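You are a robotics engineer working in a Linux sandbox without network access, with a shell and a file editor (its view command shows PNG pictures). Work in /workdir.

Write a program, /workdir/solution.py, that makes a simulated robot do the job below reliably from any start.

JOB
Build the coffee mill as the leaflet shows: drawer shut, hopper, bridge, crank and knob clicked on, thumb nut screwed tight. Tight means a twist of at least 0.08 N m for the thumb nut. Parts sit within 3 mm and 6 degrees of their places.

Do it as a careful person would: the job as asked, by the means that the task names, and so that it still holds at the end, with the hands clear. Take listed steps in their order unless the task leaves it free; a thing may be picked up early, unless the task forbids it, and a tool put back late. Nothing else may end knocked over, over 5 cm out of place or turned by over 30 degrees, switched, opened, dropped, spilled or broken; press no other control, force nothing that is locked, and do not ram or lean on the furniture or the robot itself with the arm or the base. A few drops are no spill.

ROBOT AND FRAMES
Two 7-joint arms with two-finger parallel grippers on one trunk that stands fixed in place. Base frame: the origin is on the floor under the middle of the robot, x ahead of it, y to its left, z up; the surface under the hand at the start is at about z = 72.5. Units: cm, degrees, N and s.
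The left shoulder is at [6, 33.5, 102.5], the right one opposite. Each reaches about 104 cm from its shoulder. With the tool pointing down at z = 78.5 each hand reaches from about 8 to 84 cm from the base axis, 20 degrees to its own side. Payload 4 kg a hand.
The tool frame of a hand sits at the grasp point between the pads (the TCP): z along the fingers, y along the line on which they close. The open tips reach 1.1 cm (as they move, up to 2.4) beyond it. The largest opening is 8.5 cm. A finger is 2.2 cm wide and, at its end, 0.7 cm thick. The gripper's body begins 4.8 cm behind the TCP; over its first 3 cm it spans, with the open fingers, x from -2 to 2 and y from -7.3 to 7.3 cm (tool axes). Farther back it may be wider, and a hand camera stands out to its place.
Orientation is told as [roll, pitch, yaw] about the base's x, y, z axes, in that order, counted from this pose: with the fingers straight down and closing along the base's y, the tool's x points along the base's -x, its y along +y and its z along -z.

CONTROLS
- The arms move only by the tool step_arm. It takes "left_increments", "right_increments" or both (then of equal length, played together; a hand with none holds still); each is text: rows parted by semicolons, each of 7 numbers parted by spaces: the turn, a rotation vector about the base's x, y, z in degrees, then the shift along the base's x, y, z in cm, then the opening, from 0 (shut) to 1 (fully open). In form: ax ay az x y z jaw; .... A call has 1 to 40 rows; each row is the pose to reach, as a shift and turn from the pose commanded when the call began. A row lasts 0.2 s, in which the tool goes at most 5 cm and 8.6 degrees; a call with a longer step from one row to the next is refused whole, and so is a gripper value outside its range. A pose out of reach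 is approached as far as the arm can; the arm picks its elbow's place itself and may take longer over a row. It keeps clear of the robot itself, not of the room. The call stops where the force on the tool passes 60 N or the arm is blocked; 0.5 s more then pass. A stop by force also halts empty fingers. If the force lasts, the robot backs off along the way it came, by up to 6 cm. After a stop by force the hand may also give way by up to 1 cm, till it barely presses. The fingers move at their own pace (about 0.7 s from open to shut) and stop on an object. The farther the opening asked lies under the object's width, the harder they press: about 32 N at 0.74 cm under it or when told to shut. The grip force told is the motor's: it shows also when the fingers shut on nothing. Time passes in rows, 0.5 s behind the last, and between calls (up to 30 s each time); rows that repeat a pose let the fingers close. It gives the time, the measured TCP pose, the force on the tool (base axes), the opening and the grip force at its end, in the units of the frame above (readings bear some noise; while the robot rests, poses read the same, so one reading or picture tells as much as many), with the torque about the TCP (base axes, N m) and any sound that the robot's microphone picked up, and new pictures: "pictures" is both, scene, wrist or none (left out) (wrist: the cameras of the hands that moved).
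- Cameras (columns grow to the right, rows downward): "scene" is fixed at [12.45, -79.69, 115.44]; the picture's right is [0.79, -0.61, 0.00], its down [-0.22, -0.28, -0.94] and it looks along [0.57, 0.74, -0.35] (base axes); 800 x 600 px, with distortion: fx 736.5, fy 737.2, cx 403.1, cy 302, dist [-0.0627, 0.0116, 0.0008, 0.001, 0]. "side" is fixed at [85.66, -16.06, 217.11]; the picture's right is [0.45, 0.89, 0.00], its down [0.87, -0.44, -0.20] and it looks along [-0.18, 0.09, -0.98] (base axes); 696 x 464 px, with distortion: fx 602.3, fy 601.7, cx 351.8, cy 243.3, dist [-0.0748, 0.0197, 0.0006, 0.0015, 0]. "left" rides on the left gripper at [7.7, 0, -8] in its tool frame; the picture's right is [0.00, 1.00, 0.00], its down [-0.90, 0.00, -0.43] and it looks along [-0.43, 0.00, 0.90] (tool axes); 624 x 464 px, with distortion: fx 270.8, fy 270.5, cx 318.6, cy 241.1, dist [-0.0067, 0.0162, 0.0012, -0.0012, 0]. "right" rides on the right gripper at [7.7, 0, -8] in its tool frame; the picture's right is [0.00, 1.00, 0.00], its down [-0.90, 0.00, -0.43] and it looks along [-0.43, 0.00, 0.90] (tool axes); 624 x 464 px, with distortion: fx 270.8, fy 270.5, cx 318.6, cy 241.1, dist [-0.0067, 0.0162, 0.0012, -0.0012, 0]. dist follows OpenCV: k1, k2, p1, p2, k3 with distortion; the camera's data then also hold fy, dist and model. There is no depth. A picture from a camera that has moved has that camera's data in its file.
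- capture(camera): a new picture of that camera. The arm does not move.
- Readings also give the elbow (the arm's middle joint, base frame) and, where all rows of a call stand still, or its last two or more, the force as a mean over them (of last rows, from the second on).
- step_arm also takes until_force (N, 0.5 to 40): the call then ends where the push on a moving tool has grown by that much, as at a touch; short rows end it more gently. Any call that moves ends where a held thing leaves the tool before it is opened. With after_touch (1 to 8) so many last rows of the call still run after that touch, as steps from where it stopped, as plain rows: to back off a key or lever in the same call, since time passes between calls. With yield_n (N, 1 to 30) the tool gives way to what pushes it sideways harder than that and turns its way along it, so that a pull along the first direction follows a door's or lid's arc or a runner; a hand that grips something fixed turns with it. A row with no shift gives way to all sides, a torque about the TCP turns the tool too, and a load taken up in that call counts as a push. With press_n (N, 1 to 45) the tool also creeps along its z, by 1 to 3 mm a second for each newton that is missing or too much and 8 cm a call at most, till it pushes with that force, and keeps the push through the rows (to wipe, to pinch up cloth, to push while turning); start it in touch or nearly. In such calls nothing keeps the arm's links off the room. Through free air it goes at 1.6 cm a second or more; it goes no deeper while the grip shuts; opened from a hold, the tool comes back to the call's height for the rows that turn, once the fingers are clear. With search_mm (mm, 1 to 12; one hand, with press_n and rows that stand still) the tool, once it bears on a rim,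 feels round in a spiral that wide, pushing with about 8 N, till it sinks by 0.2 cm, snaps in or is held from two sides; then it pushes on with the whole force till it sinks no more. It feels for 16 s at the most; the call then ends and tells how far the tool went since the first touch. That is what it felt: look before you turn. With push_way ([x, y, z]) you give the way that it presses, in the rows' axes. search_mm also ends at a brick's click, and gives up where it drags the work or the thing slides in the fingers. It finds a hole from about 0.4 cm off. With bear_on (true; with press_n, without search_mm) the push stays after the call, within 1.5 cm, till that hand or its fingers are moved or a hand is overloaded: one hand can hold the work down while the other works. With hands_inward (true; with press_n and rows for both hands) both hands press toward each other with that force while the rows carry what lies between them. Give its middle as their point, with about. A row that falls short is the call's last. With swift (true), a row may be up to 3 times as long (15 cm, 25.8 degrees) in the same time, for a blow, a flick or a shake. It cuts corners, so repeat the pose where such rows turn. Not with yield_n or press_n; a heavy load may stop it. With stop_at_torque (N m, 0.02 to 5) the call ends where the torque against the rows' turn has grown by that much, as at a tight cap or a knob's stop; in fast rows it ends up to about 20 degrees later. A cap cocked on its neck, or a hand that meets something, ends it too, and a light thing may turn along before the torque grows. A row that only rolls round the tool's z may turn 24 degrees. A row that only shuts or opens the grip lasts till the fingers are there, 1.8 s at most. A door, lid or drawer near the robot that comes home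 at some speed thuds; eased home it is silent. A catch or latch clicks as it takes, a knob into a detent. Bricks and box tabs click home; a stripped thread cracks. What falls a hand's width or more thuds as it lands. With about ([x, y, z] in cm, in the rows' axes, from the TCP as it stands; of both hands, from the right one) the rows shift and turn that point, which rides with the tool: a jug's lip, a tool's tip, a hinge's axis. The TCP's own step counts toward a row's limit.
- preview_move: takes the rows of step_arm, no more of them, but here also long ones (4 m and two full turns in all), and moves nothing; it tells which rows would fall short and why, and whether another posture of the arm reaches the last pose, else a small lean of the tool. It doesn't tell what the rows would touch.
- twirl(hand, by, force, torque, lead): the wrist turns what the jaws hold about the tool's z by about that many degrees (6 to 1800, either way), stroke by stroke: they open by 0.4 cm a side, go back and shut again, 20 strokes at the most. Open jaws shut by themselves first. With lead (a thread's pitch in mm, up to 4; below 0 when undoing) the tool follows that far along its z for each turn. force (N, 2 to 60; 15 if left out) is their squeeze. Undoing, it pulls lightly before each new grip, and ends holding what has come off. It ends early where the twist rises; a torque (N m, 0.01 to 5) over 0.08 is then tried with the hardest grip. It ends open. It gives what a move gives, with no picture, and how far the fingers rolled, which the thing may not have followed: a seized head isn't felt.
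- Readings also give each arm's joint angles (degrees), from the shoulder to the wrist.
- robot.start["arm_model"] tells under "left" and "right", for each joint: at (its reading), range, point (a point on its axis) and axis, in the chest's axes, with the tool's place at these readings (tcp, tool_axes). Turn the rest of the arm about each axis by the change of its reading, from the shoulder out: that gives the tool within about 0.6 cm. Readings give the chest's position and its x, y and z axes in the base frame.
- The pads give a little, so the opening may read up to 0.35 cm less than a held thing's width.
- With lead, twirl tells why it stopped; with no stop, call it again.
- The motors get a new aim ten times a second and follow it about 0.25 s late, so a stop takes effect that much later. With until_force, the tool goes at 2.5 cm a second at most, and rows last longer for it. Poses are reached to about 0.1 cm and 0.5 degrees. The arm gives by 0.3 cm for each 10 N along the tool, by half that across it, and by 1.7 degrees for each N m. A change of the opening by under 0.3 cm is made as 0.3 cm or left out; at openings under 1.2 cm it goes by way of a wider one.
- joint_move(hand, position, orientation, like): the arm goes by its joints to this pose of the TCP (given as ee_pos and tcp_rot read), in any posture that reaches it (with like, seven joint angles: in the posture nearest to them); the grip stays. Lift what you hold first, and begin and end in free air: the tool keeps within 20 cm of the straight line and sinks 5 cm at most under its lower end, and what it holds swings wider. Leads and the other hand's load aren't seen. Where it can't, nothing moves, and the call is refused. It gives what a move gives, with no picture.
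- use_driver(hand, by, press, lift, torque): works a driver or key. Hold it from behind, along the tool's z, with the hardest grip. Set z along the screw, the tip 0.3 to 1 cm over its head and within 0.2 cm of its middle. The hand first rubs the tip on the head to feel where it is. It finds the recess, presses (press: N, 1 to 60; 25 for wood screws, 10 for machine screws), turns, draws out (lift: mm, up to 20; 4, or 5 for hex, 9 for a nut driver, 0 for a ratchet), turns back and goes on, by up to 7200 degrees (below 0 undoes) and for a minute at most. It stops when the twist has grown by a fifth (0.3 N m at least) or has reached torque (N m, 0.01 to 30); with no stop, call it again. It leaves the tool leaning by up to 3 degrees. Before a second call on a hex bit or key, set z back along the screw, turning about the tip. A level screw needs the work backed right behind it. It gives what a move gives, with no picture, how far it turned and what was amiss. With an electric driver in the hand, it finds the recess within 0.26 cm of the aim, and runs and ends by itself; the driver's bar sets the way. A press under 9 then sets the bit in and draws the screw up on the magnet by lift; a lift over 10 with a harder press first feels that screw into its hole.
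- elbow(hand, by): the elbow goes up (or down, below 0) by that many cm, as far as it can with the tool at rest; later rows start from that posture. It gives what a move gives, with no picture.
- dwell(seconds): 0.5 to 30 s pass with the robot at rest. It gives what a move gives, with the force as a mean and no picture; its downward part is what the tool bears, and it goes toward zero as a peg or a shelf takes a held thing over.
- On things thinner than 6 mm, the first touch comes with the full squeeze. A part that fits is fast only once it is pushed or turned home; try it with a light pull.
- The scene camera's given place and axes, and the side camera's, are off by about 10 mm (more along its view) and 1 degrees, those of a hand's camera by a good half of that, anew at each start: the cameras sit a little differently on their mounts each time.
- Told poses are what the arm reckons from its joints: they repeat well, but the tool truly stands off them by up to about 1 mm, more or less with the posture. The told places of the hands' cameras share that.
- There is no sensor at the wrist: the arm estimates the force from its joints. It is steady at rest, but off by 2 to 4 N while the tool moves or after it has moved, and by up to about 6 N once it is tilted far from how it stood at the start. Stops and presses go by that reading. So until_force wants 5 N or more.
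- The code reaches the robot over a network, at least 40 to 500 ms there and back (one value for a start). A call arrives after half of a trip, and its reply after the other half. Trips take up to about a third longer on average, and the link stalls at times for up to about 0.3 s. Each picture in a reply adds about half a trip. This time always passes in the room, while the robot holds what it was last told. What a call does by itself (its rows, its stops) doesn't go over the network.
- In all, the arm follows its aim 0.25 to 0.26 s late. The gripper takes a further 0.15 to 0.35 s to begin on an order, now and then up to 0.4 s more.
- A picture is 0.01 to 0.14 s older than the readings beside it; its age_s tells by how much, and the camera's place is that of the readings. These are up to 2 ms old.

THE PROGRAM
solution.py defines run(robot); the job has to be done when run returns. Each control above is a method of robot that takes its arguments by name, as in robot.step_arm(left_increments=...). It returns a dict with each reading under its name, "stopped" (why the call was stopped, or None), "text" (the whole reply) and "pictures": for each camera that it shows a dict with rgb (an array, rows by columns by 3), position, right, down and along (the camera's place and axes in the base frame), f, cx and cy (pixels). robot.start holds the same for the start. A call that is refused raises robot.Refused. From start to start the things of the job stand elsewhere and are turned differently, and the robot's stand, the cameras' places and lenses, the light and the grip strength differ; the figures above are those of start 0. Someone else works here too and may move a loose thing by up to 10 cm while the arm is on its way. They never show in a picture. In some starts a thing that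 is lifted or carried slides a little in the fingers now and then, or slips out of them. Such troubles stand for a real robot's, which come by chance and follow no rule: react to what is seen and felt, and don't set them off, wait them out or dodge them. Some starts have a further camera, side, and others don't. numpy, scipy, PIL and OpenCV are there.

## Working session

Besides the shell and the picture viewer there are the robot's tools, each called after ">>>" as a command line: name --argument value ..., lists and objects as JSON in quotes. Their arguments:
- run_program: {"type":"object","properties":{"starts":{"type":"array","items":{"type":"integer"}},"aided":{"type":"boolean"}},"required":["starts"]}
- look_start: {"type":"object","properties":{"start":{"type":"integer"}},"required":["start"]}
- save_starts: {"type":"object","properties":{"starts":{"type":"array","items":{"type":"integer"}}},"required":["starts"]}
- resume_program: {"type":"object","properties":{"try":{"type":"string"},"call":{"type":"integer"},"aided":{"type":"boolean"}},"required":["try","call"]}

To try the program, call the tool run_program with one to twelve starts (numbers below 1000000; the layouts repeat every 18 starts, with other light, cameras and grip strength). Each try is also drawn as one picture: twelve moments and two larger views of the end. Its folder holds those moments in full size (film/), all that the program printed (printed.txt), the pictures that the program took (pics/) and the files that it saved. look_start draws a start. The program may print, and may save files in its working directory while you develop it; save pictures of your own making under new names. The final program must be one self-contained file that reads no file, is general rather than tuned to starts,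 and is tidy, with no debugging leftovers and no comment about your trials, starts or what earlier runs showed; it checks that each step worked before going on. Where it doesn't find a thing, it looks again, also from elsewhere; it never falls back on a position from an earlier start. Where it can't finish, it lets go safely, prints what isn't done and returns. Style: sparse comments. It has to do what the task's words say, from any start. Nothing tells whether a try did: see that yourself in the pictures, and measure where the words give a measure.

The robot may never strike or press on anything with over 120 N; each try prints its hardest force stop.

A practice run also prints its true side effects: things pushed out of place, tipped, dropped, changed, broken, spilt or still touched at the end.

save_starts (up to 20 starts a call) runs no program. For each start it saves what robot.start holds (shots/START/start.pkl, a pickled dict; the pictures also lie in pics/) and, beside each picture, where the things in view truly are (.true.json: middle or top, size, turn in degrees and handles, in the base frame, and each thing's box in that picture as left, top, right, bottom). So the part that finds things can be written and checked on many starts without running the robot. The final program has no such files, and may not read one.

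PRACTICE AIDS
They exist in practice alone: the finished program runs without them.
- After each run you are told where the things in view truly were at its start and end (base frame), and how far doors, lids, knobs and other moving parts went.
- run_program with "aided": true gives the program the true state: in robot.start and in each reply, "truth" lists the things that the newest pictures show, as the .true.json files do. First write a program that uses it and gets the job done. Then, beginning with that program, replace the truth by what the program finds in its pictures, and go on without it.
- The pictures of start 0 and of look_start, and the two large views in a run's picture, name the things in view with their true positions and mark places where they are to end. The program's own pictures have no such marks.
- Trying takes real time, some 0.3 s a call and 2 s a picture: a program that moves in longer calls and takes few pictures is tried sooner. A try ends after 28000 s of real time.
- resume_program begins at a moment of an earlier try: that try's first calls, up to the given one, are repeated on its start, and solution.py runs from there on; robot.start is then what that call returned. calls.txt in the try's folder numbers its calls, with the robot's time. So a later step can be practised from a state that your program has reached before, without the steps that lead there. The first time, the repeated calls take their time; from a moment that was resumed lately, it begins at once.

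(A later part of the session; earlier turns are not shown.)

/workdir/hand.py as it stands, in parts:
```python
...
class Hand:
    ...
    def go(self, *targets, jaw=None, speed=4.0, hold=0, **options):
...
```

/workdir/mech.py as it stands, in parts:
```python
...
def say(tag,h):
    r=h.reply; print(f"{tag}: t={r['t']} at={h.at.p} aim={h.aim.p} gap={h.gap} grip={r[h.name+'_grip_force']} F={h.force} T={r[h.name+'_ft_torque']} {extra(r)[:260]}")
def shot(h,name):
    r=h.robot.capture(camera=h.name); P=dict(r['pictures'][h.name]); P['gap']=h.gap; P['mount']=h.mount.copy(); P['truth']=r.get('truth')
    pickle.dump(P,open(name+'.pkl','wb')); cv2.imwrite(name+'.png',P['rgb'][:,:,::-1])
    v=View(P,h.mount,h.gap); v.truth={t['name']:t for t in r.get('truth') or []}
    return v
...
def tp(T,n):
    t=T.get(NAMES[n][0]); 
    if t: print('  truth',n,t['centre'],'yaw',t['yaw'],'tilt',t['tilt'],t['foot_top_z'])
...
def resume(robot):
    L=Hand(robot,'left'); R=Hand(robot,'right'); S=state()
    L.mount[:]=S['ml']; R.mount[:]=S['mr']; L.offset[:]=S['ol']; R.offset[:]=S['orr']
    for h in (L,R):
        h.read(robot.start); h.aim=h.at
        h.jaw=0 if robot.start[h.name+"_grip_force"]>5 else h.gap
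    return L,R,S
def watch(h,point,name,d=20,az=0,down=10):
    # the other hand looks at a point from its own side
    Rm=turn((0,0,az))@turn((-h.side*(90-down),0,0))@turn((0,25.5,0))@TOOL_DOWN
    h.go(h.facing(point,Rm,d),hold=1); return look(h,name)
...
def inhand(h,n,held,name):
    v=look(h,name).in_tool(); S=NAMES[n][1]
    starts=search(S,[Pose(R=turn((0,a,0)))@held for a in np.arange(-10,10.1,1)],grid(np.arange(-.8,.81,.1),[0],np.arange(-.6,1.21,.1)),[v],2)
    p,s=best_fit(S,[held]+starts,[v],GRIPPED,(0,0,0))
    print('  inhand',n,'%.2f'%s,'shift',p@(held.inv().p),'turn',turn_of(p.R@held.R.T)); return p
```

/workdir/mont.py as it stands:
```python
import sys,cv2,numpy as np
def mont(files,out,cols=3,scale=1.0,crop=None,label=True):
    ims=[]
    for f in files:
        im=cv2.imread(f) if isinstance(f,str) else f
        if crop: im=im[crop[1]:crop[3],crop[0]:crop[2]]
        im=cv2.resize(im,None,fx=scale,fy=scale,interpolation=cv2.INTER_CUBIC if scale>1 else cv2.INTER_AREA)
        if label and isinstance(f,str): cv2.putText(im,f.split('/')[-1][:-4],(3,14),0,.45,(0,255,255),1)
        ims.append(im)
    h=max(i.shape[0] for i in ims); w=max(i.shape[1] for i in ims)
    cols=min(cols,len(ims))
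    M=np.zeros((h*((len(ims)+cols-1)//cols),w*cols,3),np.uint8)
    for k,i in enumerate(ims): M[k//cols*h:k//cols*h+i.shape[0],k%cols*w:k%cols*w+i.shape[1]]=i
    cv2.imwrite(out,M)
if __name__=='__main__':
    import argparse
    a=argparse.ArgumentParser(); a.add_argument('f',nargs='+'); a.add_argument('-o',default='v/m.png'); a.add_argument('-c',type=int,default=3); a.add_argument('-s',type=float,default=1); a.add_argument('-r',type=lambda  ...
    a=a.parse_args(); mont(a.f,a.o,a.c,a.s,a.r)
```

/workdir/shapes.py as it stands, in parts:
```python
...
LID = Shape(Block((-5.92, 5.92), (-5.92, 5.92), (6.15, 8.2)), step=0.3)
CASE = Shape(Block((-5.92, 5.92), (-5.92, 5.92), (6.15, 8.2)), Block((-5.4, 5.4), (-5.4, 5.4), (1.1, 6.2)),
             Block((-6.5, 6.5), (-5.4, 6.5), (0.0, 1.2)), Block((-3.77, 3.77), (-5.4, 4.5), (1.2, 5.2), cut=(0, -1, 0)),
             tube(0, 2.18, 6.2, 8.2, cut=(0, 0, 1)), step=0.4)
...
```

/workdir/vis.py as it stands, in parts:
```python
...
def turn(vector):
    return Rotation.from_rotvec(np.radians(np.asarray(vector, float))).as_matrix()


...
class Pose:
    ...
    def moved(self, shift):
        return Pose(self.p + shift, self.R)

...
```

View /workdir/v/m.png

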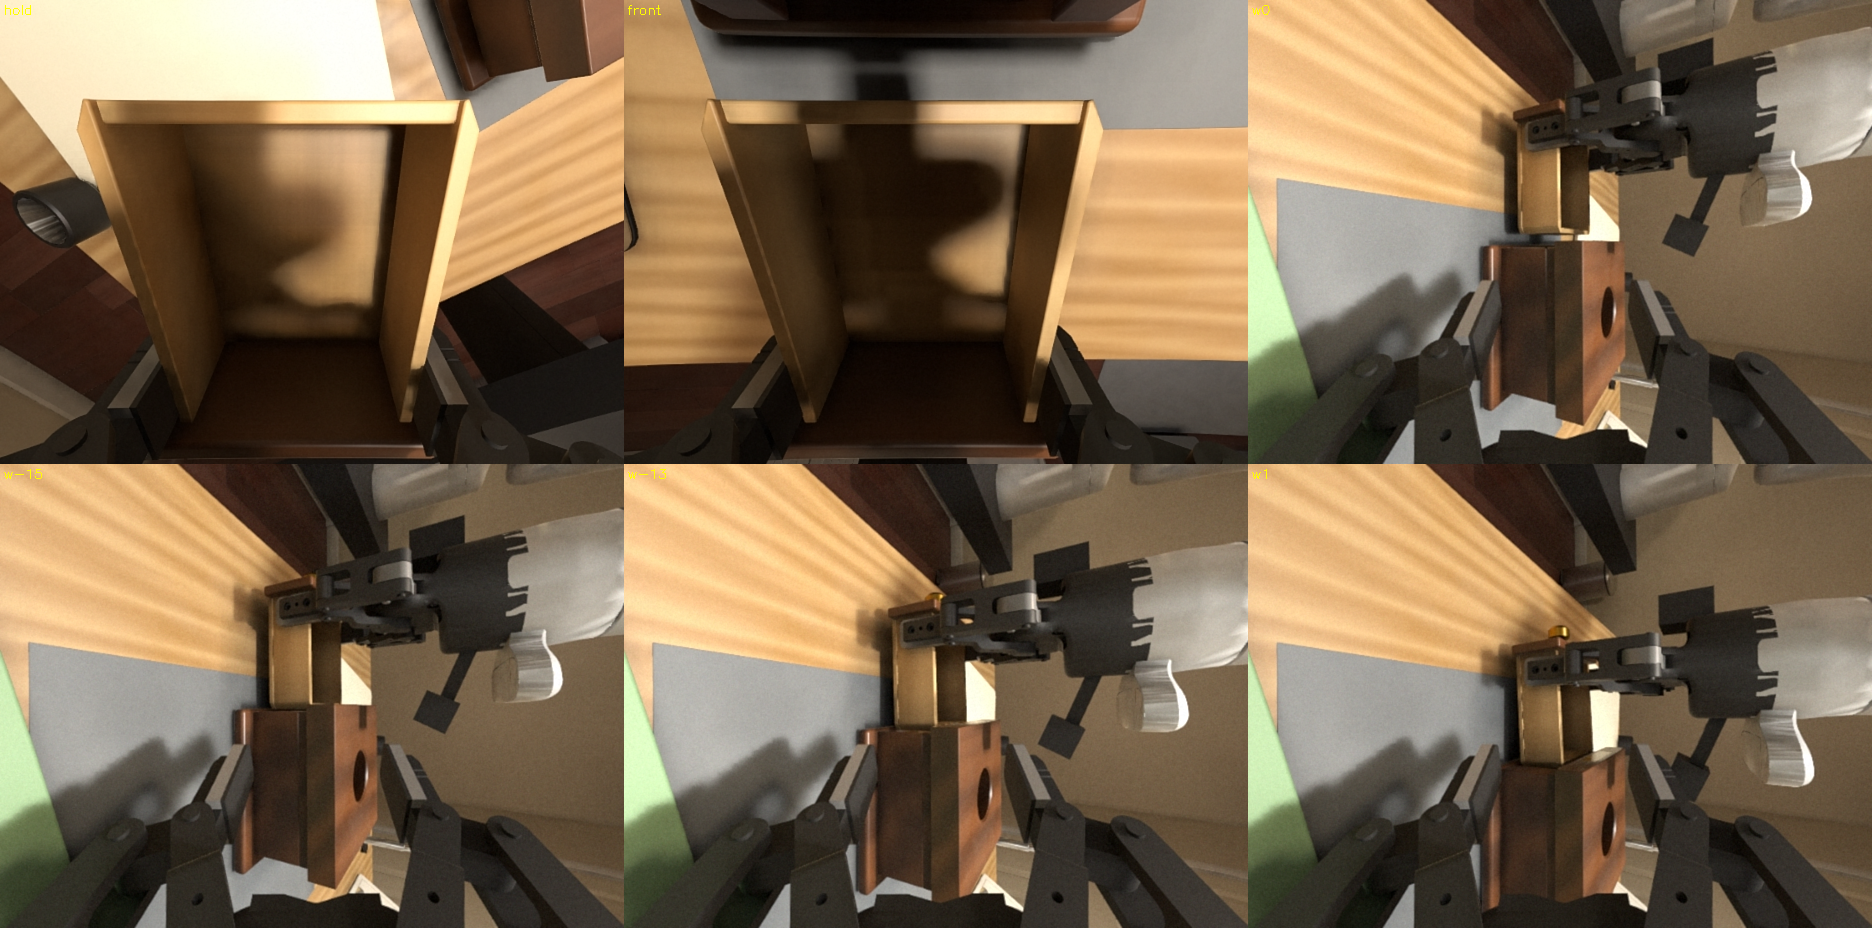

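```bash
cd /workdir; cat > solution.py <<'E'
import sys; sys.path.insert(0,'/workdir')
from mech import *
def run(robot):
    L,R,S=resume(robot); T=S['T']; case=S['case']; case.p[2]=72.5
    held=inhand(L,'drawer',S['inh'].inv(),'hold')
    at=lambda y,z=1.33,x=0: case@Pose((x,y,z))@held.inv()
    L.go(at(-17.5,10.5)); L.go(at(-17,2),speed=2,hold=1)
    v=watch(R,case@(0,-4.5,4),'w0',20,down=12)
    c0=fit(LID,case,[v],(.3,.3,.1,.1,.1,1)); print('right sees',c0.p,c0.yaw)
    for k,(z,x) in enumerate([(1.2,0),(1.1,0),(1.28,0),(1.0,0),(1.2,.15),(1.2,-.15),(1.4,0),(1.2,.3),(1.2,-.3)]):
        held=inhand(L,'drawer',held,'front')
        L.go(at(-15.5,z,x),speed=1); L.go(at(-13.8,z,x),speed=0.4,hold=1); say(f'z {z} x {x}',L)
        v=shot(R,f'w{k+1}'); tp(v.truth,'drawer')
        c=fit(LID,c0.moved((.3,0,0)),[v],(.5,.1,.02,.1,.1,1),(12,8,5,3,2,2)); print('   CASE MOVED',c.p-c0.p,c.yaw-c0.yaw); tp(v.truth,'case')
        case=Pose(case.p+(c.p-c0.p)*(1,1,0),turn((0,0,c.yaw-c0.yaw))@case.R); c0=c
        L.go(at(-16.5,z,x),speed=1,hold=1)
E
```

```text
(no output)
```

>>> resume_program --try "009_start27" --call 67 --aided true

```text
start 27: the program ran to its end; ended at 167 s after 50 calls; force stops 0; side effects: mill drawer is still touched; mill right is still touched; picture: runs/014_start27/film.png
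truly, at the start (base frame, cm): coffee mill case middle [56.7, -8.1, 76.6], turned 13.0 degrees; grounds drawer middle [51.9, 14.8, 75.5], turned -122.0 degrees; burr ring middle [60.3, 29.0, 74.5], turned 34.0 degrees; burr spindle middle [69.7, 8.6, 79.1], turned -103.0 degrees; notched collar middle [61.8, -36.2, 73.7], turned -138.0 degrees; bean hopper middle [70.5, -27.6, 75.3], turned -172.0 degrees; bearing bridge middle [73.7, 18.4, 74.3], turned -146.0 degrees; mill crank middle [70.3, -39.7, 74.4], turned -167.0 degrees; thumb nut middle [41.4, -28.3, 73.4], turned -29.0 degrees; crank knob middle [49.2, -29.3, 74.5], turned -46.0 degrees; cream prep board middle [61.2, 16.2, 73.4], turned -103.0 degrees; green prep board middle [59.7, -31.5, 72.9], turned -77.0 degrees; coffee mill leaflet middle [90.9, 0.0, 85.8], turned -93.0 degrees
truly, at the end (base frame, cm): coffee mill case middle [59.9, -4.1, 76.6], turned -92.0 degrees; grounds drawer middle [46.2, -3.6, 75.9], turned -91.0 degrees; burr ring middle [60.3, 29.0, 74.5], turned 34.0 degrees; burr spindle middle [69.7, 8.6, 79.1], turned -103.0 degrees; notched collar middle [61.8, -36.2, 73.7], turned -138.0 degrees; bean hopper middle [70.5, -27.6, 75.3], turned -172.0 degrees; bearing bridge middle [73.7, 18.4, 74.3], turned -146.0 degrees; mill crank middle [70.4, -39.6, 74.4], turned -167.0 degrees; thumb nut middle [41.4, -28.3, 73.4], turned -29.0 degrees; crank knob middle [49.2, -29.2, 74.5], turned -47.0 degrees; green prep board middle [59.7, -31.4, 72.9], turned -77.0 degrees; cream prep board middle [61.2, 16.2, 73.4], turned -103.0 degrees; coffee mill leaflet middle [90.9, 0.0, 85.8], turned -93.0 degrees
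ap=7.39 grip=34.3 F=[-1.1  0.4 -0.8] T=[-0.2, -0.15, 0.1] 
  truth drawer [47.4, -3.9, 76.1] yaw -91.0 tilt 1 [73.8, 78.3]
   CASE MOVED [0.04 0.   0.  ] -0.03534202581465706
  truth case [58.3, -4.1, 76.6] yaw -90.0 tilt 0 [72.5, 80.7]
  inhand drawer 0.55 shift [-0.  0. -0.] turn [-0.01  0.   -0.01]
z 1.0 x 0: t=138.3 at=[45.55 -3.99 76.24] aim=[45.91 -3.87 76.32] gap=7.39 grip=34.4 F=[-5.9  1.   1.1] T=[-0.21, -0.19, 0.18] 
  truth drawer [47.1, -4.1, 75.7] yaw -91.0 tilt 0 [73.5, 78.0]
   CASE MOVED [ 0.77 -0.03 -0.01] 0.20562914533171295
  truth case [59.2, -4.1, 76.6] yaw -91.0 tilt 0 [72.5, 80.7]
  inhand drawer 0.56 shift [ 0. -0. -0.] turn [0.02 0.02 0.05]
z 1.2 x 0.15: t=143.3 at=[46.58 -4.04 76.49] aim=[46.68 -4.09 76.51] gap=7.39 grip=34.1 F=[-0.8  0.6 -0.7] T=[-0.05, -0.03, 0.04] 
  truth drawer [48.1, -4.1, 76.0] yaw -90.0 tilt 1 [73.8, 78.3]
   CASE MOVED [ 0.03 -0.02 -0.  ] -0.24718010394067846
  truth case [59.2, -4.1, 76.6] yaw -91.0 tilt 0 [72.5, 80.7]
  inhand drawer 0.53 shift [-0. -0.  0.] turn [ 0.02 -0.02 -0.02]
z 1.2 x -0.15: t=148.7 at=[46.67 -3.81 76.46] aim=[46.71 -3.76 76.52] gap=7.39 grip=34.8 F=[-3.1 -2.2  0.1] T=[-0.03, -0.22, -0.04] 
  truth drawer [48.2, -3.9, 76.0] yaw -91.0 tilt 0 [73.7, 78.2]
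   CASE MOVED [0.01 0.01 0.  ] -0.19154737324741689
  truth case [59.2, -4.1, 76.6] yaw -91.0 tilt 0 [72.5, 80.7]
  inhand drawer 0.55 shift [ 0. -0. -0.] turn [0.01 0.   0.02]
z 1.4 x 0: t=154.2 at=[46.45 -3.92 76.73] aim=[46.72 -3.86 76.71] gap=7.39 grip=34.8 F=[-6.1  0.5  0.7] T=[-0.19, -0.41, 0.19] 
  truth drawer [48.0, -4.0, 76.2] yaw -91.0 tilt 1 [73.9, 78.5]
   CASE MOVED [ 0.65 -0.    0.  ] 0.0832144978053293
  truth case [59.9, -4.2, 76.6] yaw -91.0 tilt 0 [72.5, 80.7]
  inhand drawer 0.56 shift [-0.01  0.   -0.  ] turn [ 0.02  0.43 -0.03]
z 1.2 x 0.3: t=159.6 at=[47.43 -4.09 76.56] aim=[47.39 -4.18 76.51] gap=7.39 grip=34.2 F=[-2.4  3.1 -1.2] T=[-0.18, -0.22, 0.13] 
  truth drawer [49.0, -4.2, 76.0] yaw -90.0 tilt 0 [73.8, 78.3]
   CASE MOVED [ 0.05 -0.02 -0.  ] -0.03804344808699511
  truth case [59.9, -4.2, 76.6] yaw -91.0 tilt 0 [72.5, 80.7]
  inhand drawer 0.57 shift [-0.01  0.    0.  ] turn [ 0.01  0.01 -0.04]
z 1.2 x -0.3: t=165.0 at=[47.34 -3.7  76.44] aim=[47.45 -3.58 76.51] gap=7.39 grip=34.1 F=[-2.9 -1.  -1.2] T=[-0.36, -0.32, 0.0] 
  truth drawer [48.9, -3.8, 76.0] yaw -91.0 tilt 0 [73.7, 78.2]
   CASE MOVED [-0.04  0.    0.  ] -0.007316561759168394
  truth case [59.9, -4.1, 76.6] yaw -91.0 tilt 0 [72.5, 80.7]
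```

```bash
cd /workdir; d=$(ls -d runs/* | tail -1); cut -c1-150 $d/printed.txt; cd $d; python3 ../../mont.py w[1-6].png -r 200,100,440,300 -s 2.5 -o ../../v/m.png
```

```text
  inhand drawer 0.52 shift [-0.01  0.01  0.1 ] turn [-0.17 -0.38 -0.22]
right sees [58.11 -4.02 72.42] -90.02318792050087
  inhand drawer 0.54 shift [-0.01 -0.    0.01] turn [-0.02  0.07  0.01]
z 1.2 x 0: t=122.0 at=[45.88 -3.95 76.49] aim=[45.85 -3.93 76.52] gap=7.39 grip=34.7 F=[-1.5  0.5 -1.1] T=[-0.23, -0.31, 0.02] 
  truth drawer [47.4, -4.0, 76.0] yaw -90.0 tilt 1 [73.7, 78.3]
   CASE MOVED [0. 0. 0.] -0.03927603503163368
  truth case [58.3, -4.1, 76.6] yaw -90.0 tilt 0 [72.5, 80.7]
  inhand drawer 0.55 shift [-0.  0.  0.] turn [0.03 0.01 0.  ]
z 1.1 x 0: t=127.3 at=[45.85 -3.92 76.39] aim=[45.85 -3.92 76.42] gap=7.39 grip=34.6 F=[-1.4  0.  -1.3] T=[-0.06, -0.14, 0.16] 
  truth drawer [47.4, -4.0, 75.9] yaw -90.0 tilt 0 [73.6, 78.1]
   CASE MOVED [0.02 0.01 0.  ] -0.10629513996167361
  truth case [58.3, -4.1, 76.6] yaw -90.0 tilt 0 [72.5, 80.7]
  inhand drawer 0.52 shift [ 0. -0. -0.] turn [ 0.01 -0.01  0.02]
z 1.28 x 0: t=132.9 at=[45.88 -3.85 76.55] aim=[45.87 -3.88 76.6 ] gap=7.39 grip=34.3 F=[-1.1  0.4 -0.8] T=[-0.2, -0.15, 0.1] 
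  truth drawer [47.4, -3.9, 76.1] yaw -91.0 tilt 1 [73.8, 78.3]
   CASE MOVED [0.04 0.   0.  ] -0.03534202581465706
  truth case [58.3, -4.1, 76.6] yaw -90.0 tilt 0 [72.5, 80.7]
  inhand drawer 0.55 shift [-0.  0. -0.] turn [-0.01  0.   -0.01]
z 1.0 x 0: t=138.3 at=[45.55 -3.99 76.24] aim=[45.91 -3.87 76.32] gap=7.39 grip=34.4 F=[-5.9  1.   1.1] T=[-0.21, -0.19, 0.18] 
  truth drawer [47.1, -4.1, 75.7] yaw -91.0 tilt 0 [73.5, 78.0]
   CASE MOVED [ 0.77 -0.03 -0.01] 0.20562914533171295
  truth case [59.2, -4.1, 76.6] yaw -91.0 tilt 0 [72.5, 80.7]
  inhand drawer 0.56 shift [ 0. -0. -0.] turn [0.02 0.02 0.05]
z 1.2 x 0.15: t=143.3 at=[46.58 -4.04 76.49] aim=[46.68 -4.09 76.51] gap=7.39 grip=34.1 F=[-0.8  0.6 -0.7] T=[-0.05, -0.03, 0.04] 
  truth drawer [48.1, -4.1, 76.0] yaw -90.0 tilt 1 [73.8, 78.3]
   CASE MOVED [ 0.03 -0.02 -0.  ] -0.24718010394067846
  truth case [59.2, -4.1, 76.6] yaw -91.0 tilt 0 [72.5, 80.7]
  inhand drawer 0.53 shift [-0. -0.  0.] turn [ 0.02 -0.02 -0.02]
z 1.2 x -0.15: t=148.7 at=[46.67 -3.81 76.46] aim=[46.71 -3.76 76.52] gap=7.39 grip=34.8 F=[-3.1 -2.2  0.1] T=[-0.03, -0.22, -0.04] 
  truth drawer [48.2, -3.9, 76.0] yaw -91.0 tilt 0 [73.7, 78.2]
   CASE MOVED [0.01 0.01 0.  ] -0.19154737324741689
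  truth case [59.2, -4.1, 76.6] yaw -91.0 tilt 0 [72.5, 80.7]
  inhand drawer 0.55 shift [ 0. -0. -0.] turn [0.01 0.   0.02]
z 1.4 x 0: t=154.2 at=[46.45 -3.92 76.73] aim=[46.72 -3.86 76.71] gap=7.39 grip=34.8 F=[-6.1  0.5  0.7] T=[-0.19, -0.41, 0.19] 
  truth drawer [48.0, -4.0, 76.2] yaw -91.0 tilt 1 [73.9, 78.5]
   CASE MOVED [ 0.65 -0.    0.  ] 0.0832144978053293
  truth case [59.9, -4.2, 76.6] yaw -91.0 tilt 0 [72.5, 80.7]
  inhand drawer 0.56 shift [-0.01  0.   -0.  ] turn [ 0.02  0.43 -0.03]
z 1.2 x 0.3: t=159.6 at=[47.43 -4.09 76.56] aim=[47.39 -4.18 76.51] gap=7.39 grip=34.2 F=[-2.4  3.1 -1.2] T=[-0.18, -0.22, 0.13] 
  truth drawer [49.0, -4.2, 76.0] yaw -90.0 tilt 0 [73.8, 78.3]
   CASE MOVED [ 0.05 -0.02 -0.  ] -0.03804344808699511
  truth case [59.9, -4.2, 76.6] yaw -91.0 tilt 0 [72.5, 80.7]
  inhand drawer 0.57 shift [-0.01  0.    0.  ] turn [ 0.01  0.01 -0.04]
z 1.2 x -0.3: t=165.0 at=[47.34 -3.7  76.44] aim=[47.45 -3.58 76.51] gap=7.39 grip=34.1 F=[-2.9 -1.  -1.2] T=[-0.36, -0.32, 0.0] 
  truth drawer [48.9, -3.8, 76.0] yaw -91.0 tilt 0 [73.7, 78.2]
   CASE MOVED [-0.04  0.    0.  ] -0.007316561759168394
  truth case [59.9, -4.1, 76.6] yaw -91.0 tilt 0 [72.5, 80.7]
```

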